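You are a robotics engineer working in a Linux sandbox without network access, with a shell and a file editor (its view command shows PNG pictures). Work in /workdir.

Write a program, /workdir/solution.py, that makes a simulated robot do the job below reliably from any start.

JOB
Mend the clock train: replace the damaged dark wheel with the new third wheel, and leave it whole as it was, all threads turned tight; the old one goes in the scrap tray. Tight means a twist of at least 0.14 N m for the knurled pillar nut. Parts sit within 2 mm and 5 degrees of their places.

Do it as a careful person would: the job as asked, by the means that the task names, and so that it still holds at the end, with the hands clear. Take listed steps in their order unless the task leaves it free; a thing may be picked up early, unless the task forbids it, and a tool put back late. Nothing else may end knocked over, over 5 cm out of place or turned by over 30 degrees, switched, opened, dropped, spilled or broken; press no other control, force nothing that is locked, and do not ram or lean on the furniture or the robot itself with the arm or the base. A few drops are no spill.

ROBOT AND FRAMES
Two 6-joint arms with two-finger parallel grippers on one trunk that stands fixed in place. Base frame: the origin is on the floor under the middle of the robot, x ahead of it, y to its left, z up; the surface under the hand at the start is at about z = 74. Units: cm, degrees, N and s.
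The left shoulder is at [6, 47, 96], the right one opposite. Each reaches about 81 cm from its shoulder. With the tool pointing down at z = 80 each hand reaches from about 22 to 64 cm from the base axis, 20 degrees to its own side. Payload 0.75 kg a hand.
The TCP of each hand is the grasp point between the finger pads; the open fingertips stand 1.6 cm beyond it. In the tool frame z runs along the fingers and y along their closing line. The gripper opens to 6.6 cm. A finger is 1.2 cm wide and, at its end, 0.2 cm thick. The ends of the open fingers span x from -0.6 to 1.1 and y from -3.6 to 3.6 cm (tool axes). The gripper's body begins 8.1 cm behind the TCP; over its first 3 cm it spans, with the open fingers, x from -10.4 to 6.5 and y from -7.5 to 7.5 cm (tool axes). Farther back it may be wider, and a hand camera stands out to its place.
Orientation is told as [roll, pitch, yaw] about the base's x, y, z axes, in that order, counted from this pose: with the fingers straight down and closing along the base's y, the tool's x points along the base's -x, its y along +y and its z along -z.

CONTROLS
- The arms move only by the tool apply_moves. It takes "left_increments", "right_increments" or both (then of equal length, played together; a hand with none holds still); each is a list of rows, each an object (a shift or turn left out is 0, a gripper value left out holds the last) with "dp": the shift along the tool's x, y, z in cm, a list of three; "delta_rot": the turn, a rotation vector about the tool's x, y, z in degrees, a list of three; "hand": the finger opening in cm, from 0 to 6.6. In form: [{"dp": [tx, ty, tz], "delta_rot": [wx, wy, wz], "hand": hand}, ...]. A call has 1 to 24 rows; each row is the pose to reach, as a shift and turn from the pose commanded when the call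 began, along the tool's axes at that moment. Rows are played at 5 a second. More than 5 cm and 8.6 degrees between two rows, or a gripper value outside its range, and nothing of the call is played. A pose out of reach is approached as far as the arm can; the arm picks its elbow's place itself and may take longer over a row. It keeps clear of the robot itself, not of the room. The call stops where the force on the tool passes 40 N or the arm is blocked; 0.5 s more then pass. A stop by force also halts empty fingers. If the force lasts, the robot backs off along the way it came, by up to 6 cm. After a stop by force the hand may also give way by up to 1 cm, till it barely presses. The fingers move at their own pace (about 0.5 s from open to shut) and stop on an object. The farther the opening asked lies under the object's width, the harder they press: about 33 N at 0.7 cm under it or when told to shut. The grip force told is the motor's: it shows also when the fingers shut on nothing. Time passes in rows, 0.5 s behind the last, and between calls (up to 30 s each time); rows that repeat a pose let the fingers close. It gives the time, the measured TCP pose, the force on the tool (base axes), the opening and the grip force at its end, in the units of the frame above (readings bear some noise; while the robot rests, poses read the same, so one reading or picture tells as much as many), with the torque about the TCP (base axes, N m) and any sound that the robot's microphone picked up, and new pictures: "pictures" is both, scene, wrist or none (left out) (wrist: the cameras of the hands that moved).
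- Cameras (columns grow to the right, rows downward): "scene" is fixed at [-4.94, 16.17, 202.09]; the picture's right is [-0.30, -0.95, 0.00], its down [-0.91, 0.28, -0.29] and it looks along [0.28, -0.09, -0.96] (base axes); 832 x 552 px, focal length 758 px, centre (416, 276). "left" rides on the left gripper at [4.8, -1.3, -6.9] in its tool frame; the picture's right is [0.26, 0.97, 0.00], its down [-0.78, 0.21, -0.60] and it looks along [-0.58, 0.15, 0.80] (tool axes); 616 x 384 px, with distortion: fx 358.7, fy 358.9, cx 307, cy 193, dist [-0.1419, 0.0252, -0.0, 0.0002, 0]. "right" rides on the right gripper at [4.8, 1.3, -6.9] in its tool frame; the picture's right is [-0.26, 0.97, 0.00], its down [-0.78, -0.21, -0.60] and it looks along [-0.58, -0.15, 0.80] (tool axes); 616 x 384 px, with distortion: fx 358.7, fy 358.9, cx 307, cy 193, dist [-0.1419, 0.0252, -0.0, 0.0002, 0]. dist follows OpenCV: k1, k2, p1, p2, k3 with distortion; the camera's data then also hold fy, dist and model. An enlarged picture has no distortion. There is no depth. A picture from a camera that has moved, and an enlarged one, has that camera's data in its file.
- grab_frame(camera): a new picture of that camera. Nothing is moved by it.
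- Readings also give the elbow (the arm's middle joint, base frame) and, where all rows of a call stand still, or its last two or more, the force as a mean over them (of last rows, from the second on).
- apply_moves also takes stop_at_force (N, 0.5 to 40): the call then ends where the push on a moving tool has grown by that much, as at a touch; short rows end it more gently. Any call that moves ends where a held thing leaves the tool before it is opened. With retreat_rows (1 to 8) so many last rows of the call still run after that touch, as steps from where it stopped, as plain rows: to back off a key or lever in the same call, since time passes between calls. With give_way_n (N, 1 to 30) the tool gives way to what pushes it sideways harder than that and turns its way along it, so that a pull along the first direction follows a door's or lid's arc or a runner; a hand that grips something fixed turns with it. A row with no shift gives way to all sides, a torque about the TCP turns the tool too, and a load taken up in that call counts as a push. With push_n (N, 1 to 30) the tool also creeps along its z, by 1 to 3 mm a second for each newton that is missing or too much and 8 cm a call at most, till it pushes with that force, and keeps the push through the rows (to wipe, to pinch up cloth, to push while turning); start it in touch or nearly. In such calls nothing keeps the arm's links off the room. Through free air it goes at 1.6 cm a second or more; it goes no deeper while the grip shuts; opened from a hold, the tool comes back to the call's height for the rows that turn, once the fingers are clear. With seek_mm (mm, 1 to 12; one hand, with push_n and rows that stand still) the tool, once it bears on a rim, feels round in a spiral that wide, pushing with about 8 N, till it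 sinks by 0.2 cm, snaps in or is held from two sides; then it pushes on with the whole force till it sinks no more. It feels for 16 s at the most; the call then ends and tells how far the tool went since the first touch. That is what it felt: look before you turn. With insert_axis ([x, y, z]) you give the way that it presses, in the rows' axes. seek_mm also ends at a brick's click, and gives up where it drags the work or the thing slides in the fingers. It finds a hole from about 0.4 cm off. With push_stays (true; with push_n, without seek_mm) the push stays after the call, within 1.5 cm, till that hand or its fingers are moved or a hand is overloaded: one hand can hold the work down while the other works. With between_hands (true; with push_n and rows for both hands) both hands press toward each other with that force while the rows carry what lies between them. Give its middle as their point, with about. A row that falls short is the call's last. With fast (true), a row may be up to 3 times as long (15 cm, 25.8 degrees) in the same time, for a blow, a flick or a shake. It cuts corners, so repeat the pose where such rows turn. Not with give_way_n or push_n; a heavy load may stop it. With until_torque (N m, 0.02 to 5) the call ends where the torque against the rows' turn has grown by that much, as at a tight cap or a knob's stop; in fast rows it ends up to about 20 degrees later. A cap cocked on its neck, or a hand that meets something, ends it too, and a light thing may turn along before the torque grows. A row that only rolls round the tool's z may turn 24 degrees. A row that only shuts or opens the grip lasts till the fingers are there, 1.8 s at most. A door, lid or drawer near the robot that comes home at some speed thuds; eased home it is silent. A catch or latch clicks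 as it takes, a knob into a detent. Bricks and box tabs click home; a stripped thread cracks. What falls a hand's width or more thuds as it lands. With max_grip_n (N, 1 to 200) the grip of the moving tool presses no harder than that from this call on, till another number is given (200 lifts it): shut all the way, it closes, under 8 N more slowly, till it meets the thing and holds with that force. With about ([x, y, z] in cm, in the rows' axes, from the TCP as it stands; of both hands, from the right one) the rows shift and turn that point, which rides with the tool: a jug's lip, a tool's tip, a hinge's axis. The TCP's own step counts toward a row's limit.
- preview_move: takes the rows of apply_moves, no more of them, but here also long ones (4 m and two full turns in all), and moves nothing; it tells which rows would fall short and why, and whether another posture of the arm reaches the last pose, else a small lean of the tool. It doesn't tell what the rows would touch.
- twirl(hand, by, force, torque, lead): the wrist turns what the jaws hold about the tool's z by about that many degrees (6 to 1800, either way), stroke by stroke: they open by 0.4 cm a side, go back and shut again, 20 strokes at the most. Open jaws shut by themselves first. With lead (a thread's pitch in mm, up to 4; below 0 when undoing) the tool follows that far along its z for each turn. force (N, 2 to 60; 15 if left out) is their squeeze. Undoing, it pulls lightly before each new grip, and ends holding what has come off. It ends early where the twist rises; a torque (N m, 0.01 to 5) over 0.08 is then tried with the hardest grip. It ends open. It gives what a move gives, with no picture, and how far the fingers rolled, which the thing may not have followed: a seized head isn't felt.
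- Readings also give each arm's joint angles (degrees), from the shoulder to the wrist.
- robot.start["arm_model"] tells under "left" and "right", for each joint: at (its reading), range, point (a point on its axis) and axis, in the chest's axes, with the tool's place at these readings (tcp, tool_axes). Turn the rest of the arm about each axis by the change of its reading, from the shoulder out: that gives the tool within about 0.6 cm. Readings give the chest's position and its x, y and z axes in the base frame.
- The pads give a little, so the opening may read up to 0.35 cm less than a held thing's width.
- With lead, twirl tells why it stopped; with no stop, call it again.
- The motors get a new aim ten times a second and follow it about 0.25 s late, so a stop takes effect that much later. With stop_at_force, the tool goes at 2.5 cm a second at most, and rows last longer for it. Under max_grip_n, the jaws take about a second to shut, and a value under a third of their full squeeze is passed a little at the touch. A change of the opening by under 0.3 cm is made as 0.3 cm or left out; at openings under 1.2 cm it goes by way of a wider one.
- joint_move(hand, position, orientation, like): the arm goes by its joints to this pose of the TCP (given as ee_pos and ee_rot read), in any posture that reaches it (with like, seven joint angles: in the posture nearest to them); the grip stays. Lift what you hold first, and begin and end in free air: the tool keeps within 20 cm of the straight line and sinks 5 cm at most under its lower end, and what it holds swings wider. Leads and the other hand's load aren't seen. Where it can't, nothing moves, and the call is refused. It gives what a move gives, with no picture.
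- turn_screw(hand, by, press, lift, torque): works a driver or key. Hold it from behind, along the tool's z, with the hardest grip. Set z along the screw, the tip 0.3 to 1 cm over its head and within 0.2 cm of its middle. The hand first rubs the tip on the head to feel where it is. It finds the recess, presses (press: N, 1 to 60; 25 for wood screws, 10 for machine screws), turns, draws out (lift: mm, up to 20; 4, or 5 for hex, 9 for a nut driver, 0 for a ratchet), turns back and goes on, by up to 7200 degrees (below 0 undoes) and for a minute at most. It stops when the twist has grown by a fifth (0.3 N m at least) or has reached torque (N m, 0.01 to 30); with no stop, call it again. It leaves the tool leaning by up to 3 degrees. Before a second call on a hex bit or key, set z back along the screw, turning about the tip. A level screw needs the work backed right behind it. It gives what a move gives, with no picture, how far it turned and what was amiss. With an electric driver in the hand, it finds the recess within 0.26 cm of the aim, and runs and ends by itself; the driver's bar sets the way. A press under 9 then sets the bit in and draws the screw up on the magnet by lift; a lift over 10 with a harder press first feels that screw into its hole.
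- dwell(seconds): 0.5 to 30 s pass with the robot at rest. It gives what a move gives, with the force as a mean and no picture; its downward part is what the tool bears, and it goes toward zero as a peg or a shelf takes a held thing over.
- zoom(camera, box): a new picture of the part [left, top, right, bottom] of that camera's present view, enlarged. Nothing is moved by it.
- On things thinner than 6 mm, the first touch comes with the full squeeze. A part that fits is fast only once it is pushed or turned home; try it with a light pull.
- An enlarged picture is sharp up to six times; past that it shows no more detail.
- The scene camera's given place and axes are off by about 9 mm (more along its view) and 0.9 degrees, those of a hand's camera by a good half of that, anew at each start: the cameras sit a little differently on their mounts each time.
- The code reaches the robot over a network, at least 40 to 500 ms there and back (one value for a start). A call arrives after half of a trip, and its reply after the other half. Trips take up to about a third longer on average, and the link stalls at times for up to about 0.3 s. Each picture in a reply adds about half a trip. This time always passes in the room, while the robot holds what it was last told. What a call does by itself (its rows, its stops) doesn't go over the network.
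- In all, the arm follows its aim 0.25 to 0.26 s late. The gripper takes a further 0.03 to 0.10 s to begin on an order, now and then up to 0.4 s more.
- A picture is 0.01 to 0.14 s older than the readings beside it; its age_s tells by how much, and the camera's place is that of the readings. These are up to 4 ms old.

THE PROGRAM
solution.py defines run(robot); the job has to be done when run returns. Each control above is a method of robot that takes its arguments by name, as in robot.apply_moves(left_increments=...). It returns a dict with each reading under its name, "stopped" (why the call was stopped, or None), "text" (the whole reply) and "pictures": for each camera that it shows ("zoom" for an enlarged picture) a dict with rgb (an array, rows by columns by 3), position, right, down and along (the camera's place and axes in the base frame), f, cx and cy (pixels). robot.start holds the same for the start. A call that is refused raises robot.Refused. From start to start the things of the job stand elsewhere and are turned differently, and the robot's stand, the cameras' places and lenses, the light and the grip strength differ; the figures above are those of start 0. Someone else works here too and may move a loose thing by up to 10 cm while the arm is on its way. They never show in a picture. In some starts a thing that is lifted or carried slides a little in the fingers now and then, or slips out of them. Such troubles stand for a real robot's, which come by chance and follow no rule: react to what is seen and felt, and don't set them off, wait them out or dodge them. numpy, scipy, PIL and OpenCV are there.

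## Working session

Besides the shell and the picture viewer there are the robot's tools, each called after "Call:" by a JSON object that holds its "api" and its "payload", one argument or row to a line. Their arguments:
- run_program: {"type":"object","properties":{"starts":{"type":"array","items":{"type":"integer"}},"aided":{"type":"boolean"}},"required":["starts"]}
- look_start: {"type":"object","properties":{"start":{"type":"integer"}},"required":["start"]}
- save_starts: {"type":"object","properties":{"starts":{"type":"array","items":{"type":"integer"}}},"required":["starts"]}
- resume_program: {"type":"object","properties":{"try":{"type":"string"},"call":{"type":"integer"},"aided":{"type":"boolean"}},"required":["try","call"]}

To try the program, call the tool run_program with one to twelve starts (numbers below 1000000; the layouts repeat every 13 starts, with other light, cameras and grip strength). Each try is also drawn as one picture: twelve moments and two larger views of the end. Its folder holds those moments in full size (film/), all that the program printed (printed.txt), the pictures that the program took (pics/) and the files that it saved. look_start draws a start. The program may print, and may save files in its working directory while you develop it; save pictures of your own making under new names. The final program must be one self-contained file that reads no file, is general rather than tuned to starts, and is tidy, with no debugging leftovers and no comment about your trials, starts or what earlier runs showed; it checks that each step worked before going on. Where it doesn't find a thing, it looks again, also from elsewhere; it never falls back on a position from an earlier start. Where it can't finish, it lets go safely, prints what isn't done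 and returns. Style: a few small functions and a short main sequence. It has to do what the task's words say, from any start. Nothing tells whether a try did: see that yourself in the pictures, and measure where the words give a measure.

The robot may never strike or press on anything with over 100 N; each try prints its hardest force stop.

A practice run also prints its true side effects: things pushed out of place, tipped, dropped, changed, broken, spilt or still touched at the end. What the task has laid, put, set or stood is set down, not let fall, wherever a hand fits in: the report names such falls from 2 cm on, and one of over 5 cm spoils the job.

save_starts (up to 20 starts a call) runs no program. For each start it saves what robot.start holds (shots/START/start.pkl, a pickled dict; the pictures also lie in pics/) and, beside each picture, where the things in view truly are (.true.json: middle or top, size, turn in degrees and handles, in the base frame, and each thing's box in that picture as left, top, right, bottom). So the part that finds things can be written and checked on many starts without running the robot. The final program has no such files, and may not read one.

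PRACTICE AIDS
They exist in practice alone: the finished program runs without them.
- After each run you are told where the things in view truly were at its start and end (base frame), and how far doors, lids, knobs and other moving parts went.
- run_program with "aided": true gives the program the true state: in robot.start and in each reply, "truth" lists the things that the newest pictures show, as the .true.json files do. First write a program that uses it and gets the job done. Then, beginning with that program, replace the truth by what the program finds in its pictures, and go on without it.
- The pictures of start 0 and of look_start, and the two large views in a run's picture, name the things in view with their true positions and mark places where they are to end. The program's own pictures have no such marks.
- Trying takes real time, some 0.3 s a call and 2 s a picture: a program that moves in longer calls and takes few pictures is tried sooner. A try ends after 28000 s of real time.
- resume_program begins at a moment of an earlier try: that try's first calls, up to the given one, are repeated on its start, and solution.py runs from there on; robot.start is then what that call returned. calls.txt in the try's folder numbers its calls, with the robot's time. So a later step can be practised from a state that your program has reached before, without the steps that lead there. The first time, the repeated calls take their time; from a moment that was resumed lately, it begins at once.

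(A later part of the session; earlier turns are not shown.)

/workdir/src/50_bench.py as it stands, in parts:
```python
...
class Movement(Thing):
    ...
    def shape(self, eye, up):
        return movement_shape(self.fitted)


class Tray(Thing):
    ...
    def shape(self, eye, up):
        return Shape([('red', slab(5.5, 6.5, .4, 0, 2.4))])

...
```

View /tmp/close079.png

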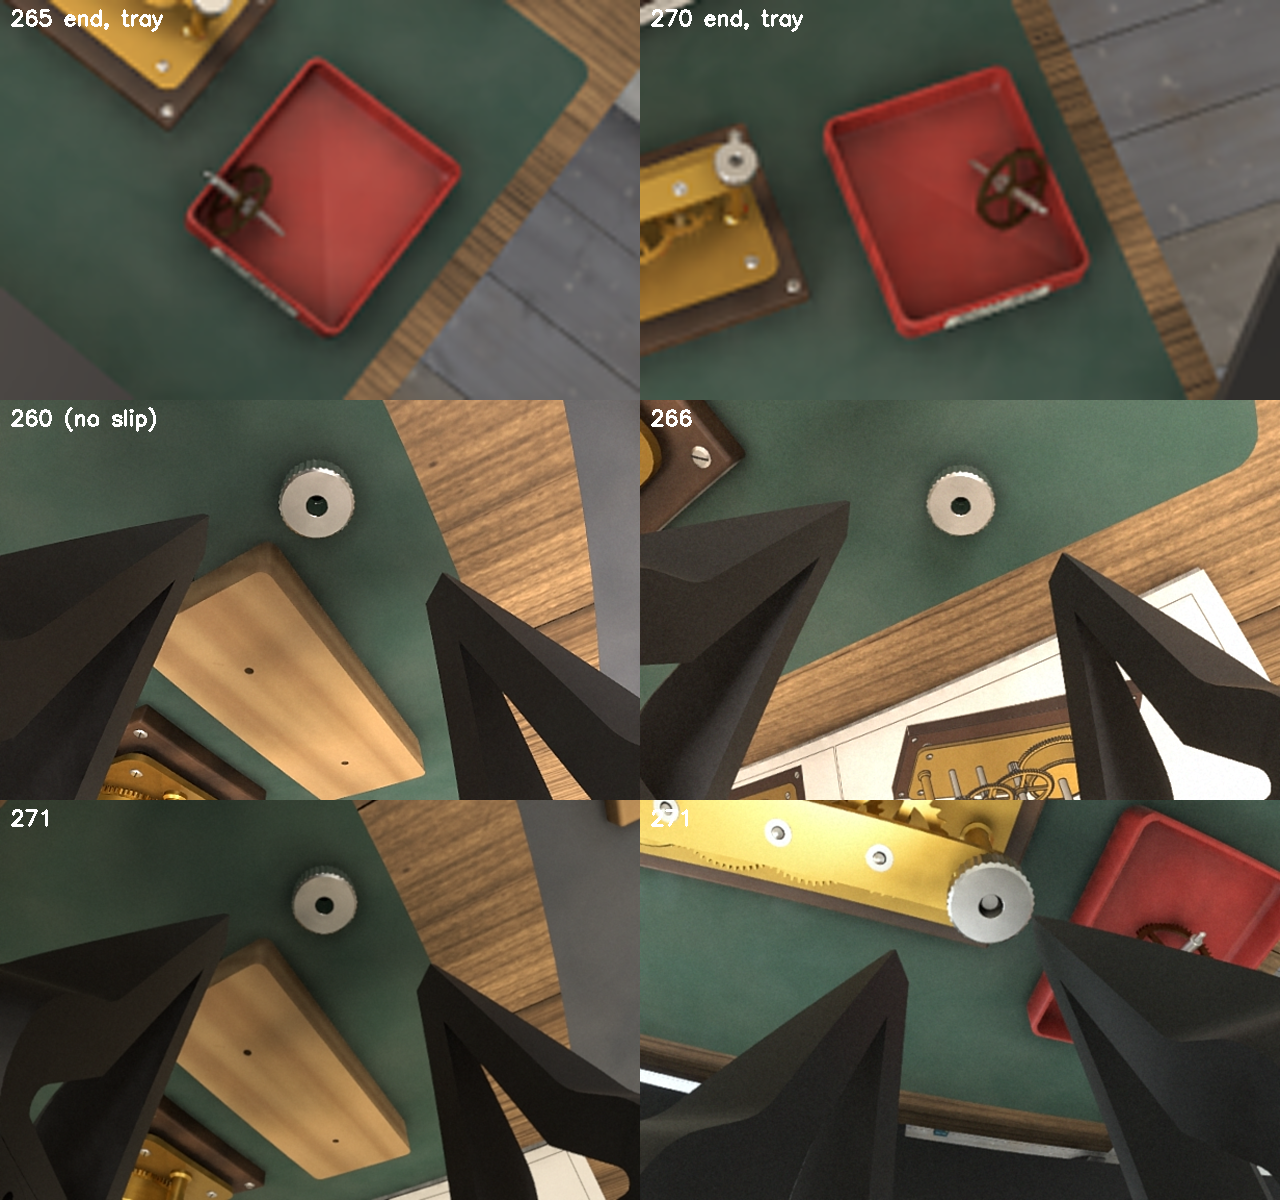

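```bash
cd /workdir && python3 - <<'EOF'
import cv2,glob,numpy as np
def L(p,t):
    im=cv2.imread(p); h,w=im.shape[:2]; im=cv2.resize(im[h//8:-h//8,w//4:-w//4],(426,426),interpolation=cv2.INTER_CUBIC); cv2.putText(im,t,(10,25),cv2.FONT_HERSHEY_SIMPLEX,.7,(255,255,255),2); return im
r='runs/079_start%d/pics/%03d_zoom.png'
ims=[L(r%(260,160),'260 as it was'),L(r%(266,223),'266 as it was'),L(r%(271,196),'271 as it was'),L(r%(260,356),'260 mended'),L(r%(266,441),'266 mended'),L(r%(271,515),'271 mended')]
cv2.imwrite('/tmp/train079.png',np.vstack([np.hstack(ims[:3]),np.hstack(ims[3:])]))
def M(p,t):
    im=cv2.resize(cv2.imread(p),(640,400),interpolation=cv2.INTER_CUBIC); cv2.putText(im,t,(10,25),cv2.FONT_HERSHEY_SIMPLEX,.7,(255,255,255),2); return im
P='runs/079_start%d/pics/%s.png'
ims=[M(P%(260,'369_left'),'260'),M(P%(266,'453_left'),'266'),M(P%(260,'460_left'),'260'),M(P%(266,'555_left'),'266'),M(P%(271,'525_right'),'271'),M(P%(271,'603_left'),'271')]
cv2.imwrite('/tmp/train079b.png',np.vstack([np.hstack(ims[i:i+2]) for i in (0,2,4)]))
EOF
```

```text
(no output)
```

View /tmp/train079.png

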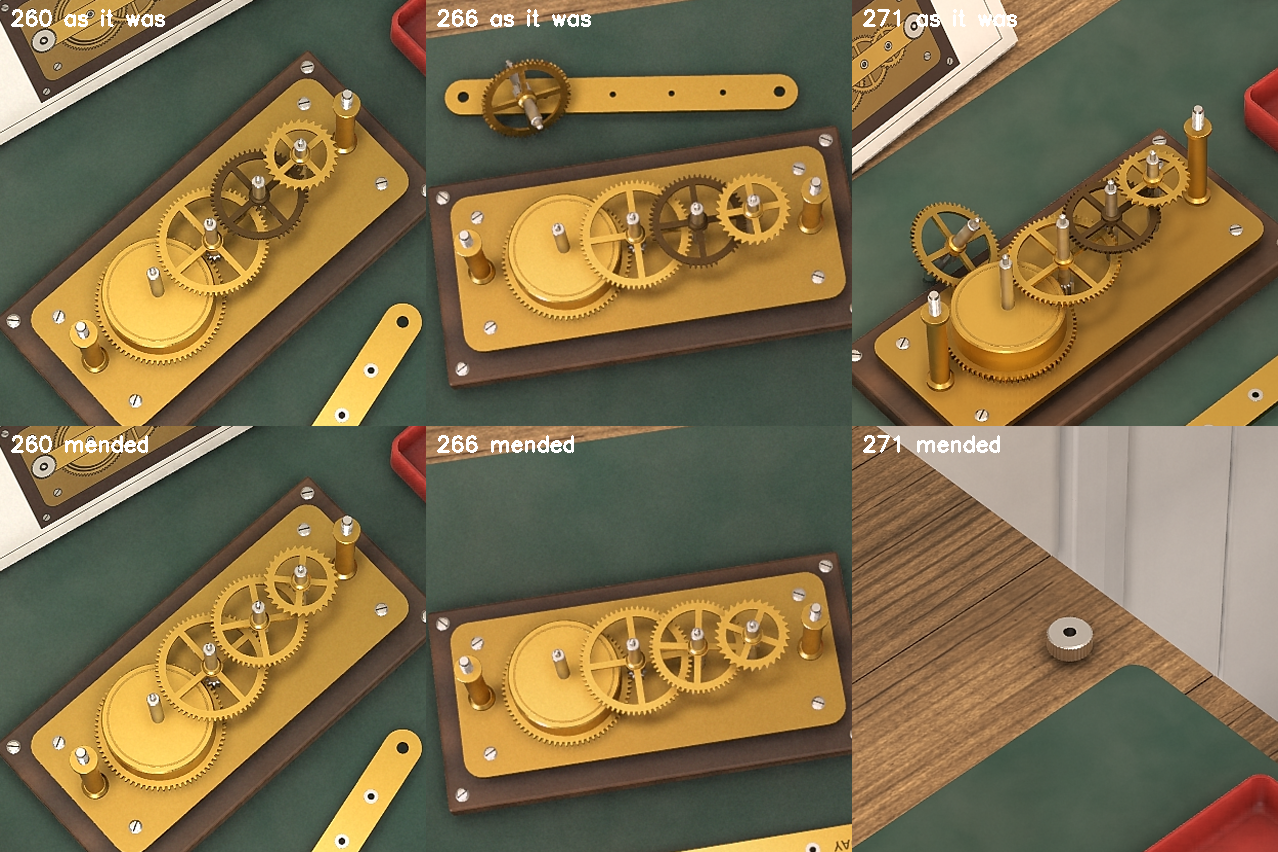

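View /tmp/train079b.png

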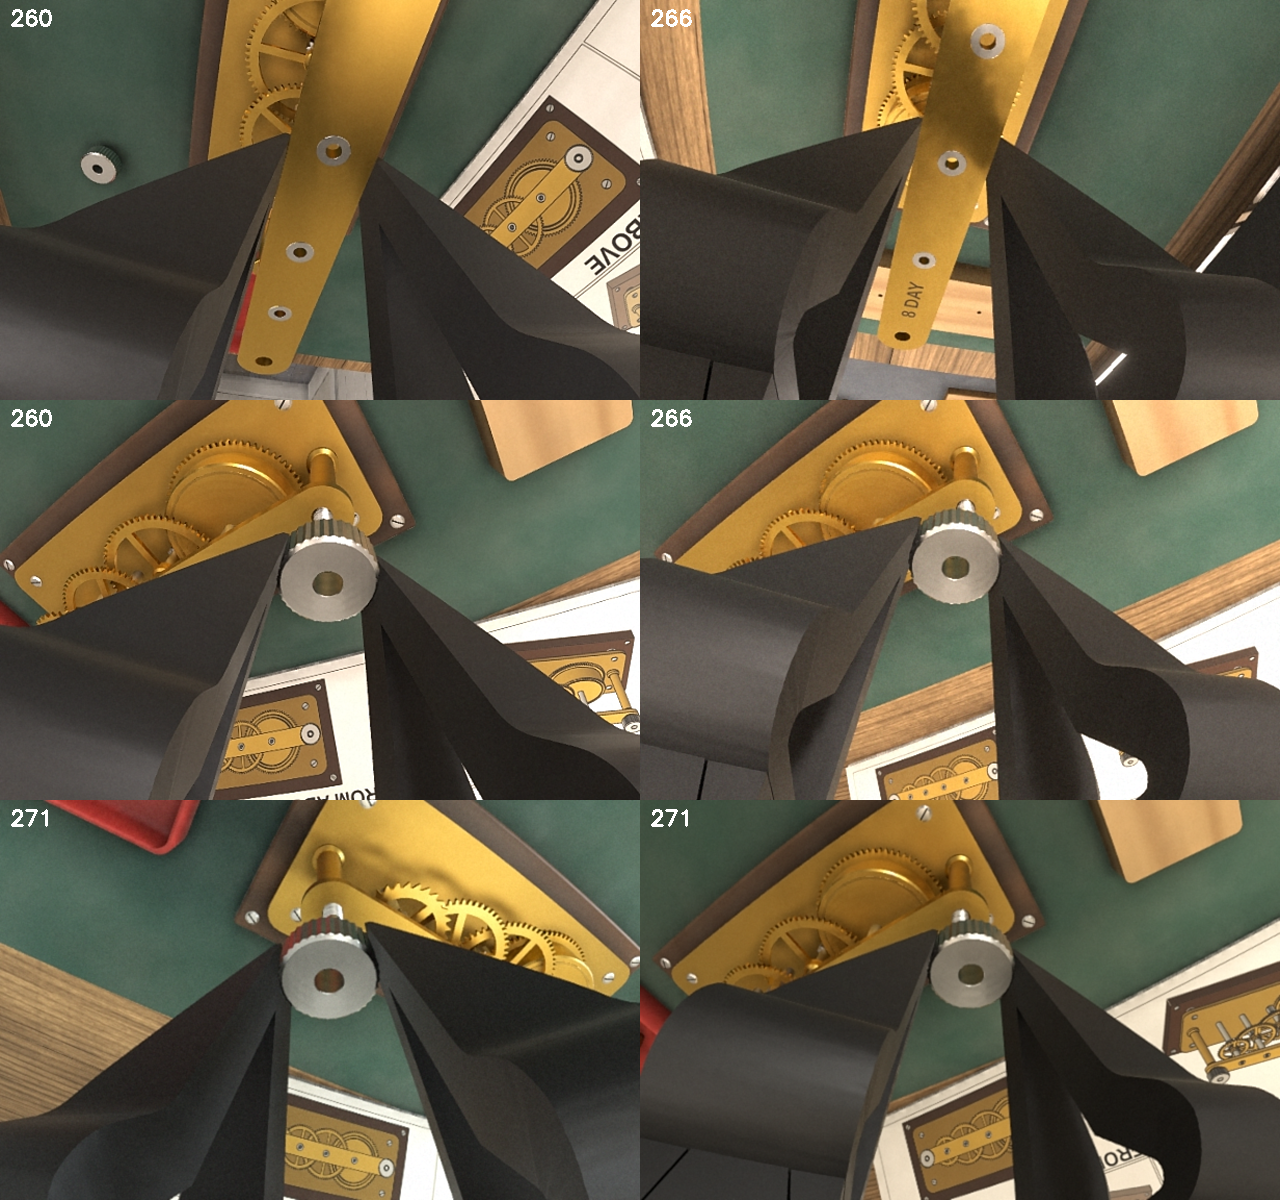

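```bash
cd /workdir && python3 - <<'EOF'
import cv2,glob,numpy as np
def L(p,t):
    im=cv2.imread(p); h,w=im.shape[:2]; im=cv2.resize(im[h//8:-h//8,w//4:-w//4],(426,426),interpolation=cv2.INTER_CUBIC); cv2.putText(im,t,(10,25),cv2.FONT_HERSHEY_SIMPLEX,.7,(255,255,255),2); return im
r='runs/079_start271/pics/%03d_zoom.png'
ims=[L(r%n,'271 zoom %d'%n) for n in (196,475,414)]
sc=sorted(glob.glob('runs/079_start271/pics/*scene.png')); print([p.split('/')[-1] for p in sc])
def S(p):
    im=cv2.imread(p); im=cv2.resize(im[60:400,200:640],(426,329),interpolation=cv2.INTER_CUBIC); cv2.putText(im,p.split('/')[-1],(10,25),cv2.FONT_HERSHEY_SIMPLEX,.7,(255,255,255),2); return im
pick=[sc[i] for i in np.linspace(3,len(sc)-1,6).round().astype(int)]
s=[S(p) for p in pick]
cv2.imwrite('/tmp/t271.png',np.vstack([np.hstack(ims),np.hstack(s[:3]),np.hstack(s[3:])]))
EOF
sed -n '505,520p' runs/079_start271/calls.txt
```

```text
['000_scene.png', '003_scene.png', '004_scene.png', '006_scene.png', '008_scene.png', '017_scene.png', '163_scene.png', '167_scene.png', '169_scene.png', '195_scene.png', '226_scene.png', '251_scene.png', '254_scene.png', '323_scene.png', '329_scene.png', '331_scene.png', '364_scene.png', '402_scene.png', '407_scene.png', '420_scene.png', '474_scene.png', '514_scene.png']
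505 935.4 s apply_moves
506 941.1 s apply_moves
507 945.7 s apply_moves
508 946.6 s apply_moves
509 951.8 s apply_moves
510 956.4 s apply_moves
511 957.3 s apply_moves
512 964.1 s apply_moves
513 968.6 s apply_moves
514 969.6 s apply_moves
515 974.6 s apply_moves
516 979.1 s apply_moves
517 980.1 s apply_moves
518 981.0 s apply_moves
519 982.0 s apply_moves
520 985.1 s apply_moves
```

View /tmp/t271.png

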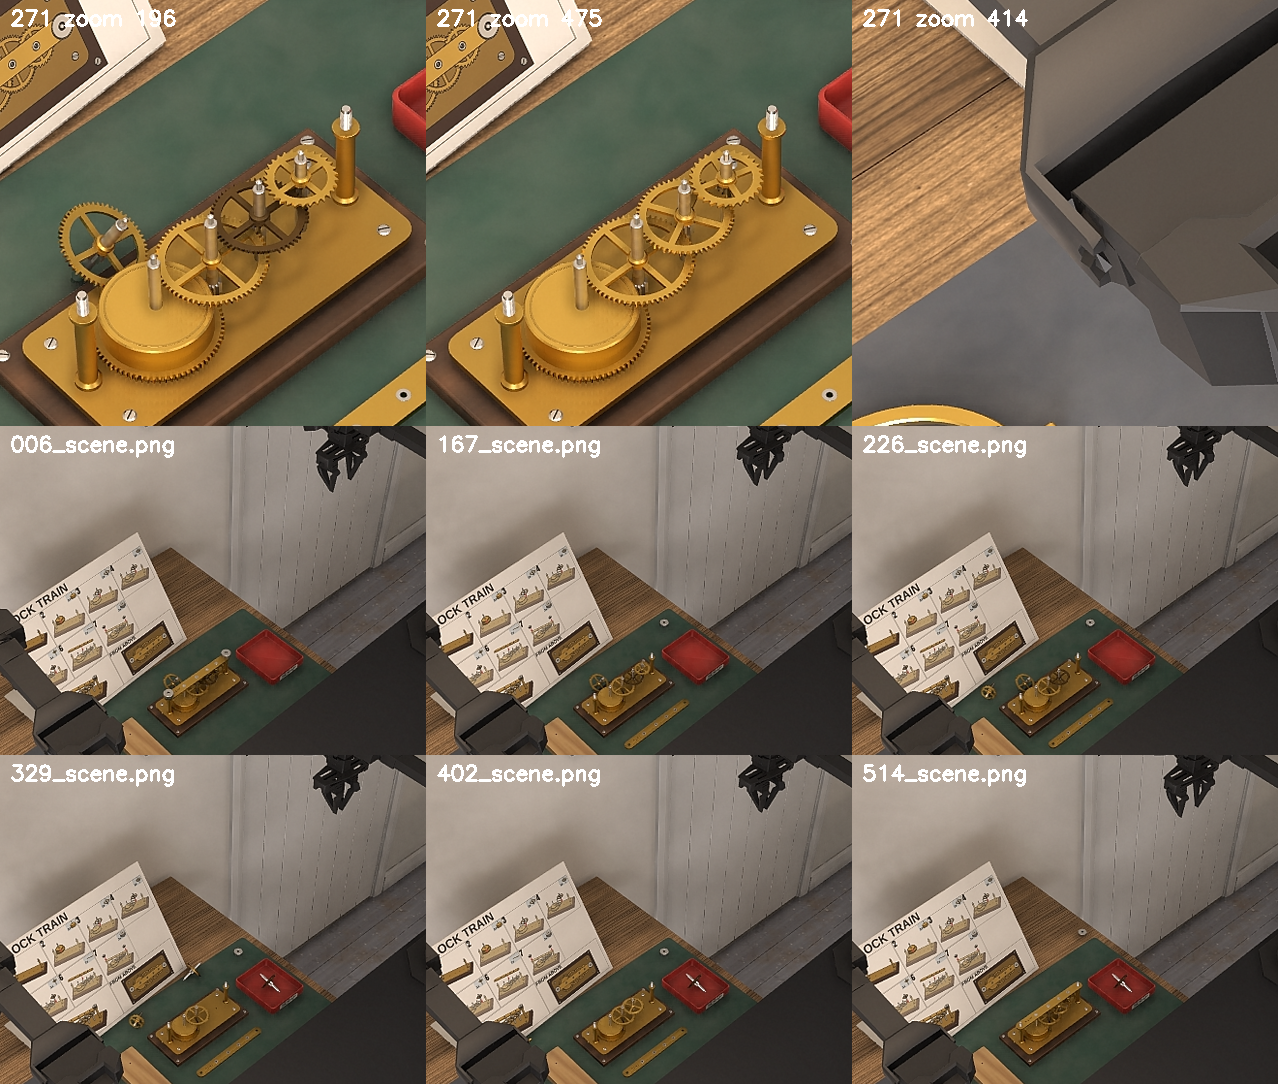

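```bash
cd /workdir && cmp solution.py runs/079_start271/solution.py && echo "solution.py is the version that was tried"; python3 -m py_compile solution.py && echo compiles; grep -n -i "open(\|pickle\|truth\|imread\|imwrite\|np.load\|debug\|TODO" solution.py; grep -n "print(" solution.py; head -18 solution.py
```

```text
solution.py is the version that was tried
compiles
2139:    print(f'The {nut.name} is turned as far as the pads hold, but its twist is not confirmed.')
2207:        print(f'Trying again: {trouble}.')
2252:        print(f'Stopped: {trouble}. Not done: {", ".join(undone) or ("park the hand" if shop.parts else "all")}.')
"""Mends the clock train: changes the damaged third wheel for the new one.

Both pillar nuts, the bridge and the escape wheel, which overlaps the third wheel, are laid on the mat. The
damaged wheel goes into the scrap tray, the new one into its place, and the rest is put back in reverse order.

Units are cm, degrees and N. Poses are 4 x 4 matrices. The hands find their true place by fitting the
outlines of the movement, of their own fingers and of the part that they hold to their camera's picture.
"""
import contextlib
import copy
import functools
import itertools

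import cv2
import numpy as np
from scipy.spatial.transform import Rotation

UP = np.array([0., 0., 1.])
```

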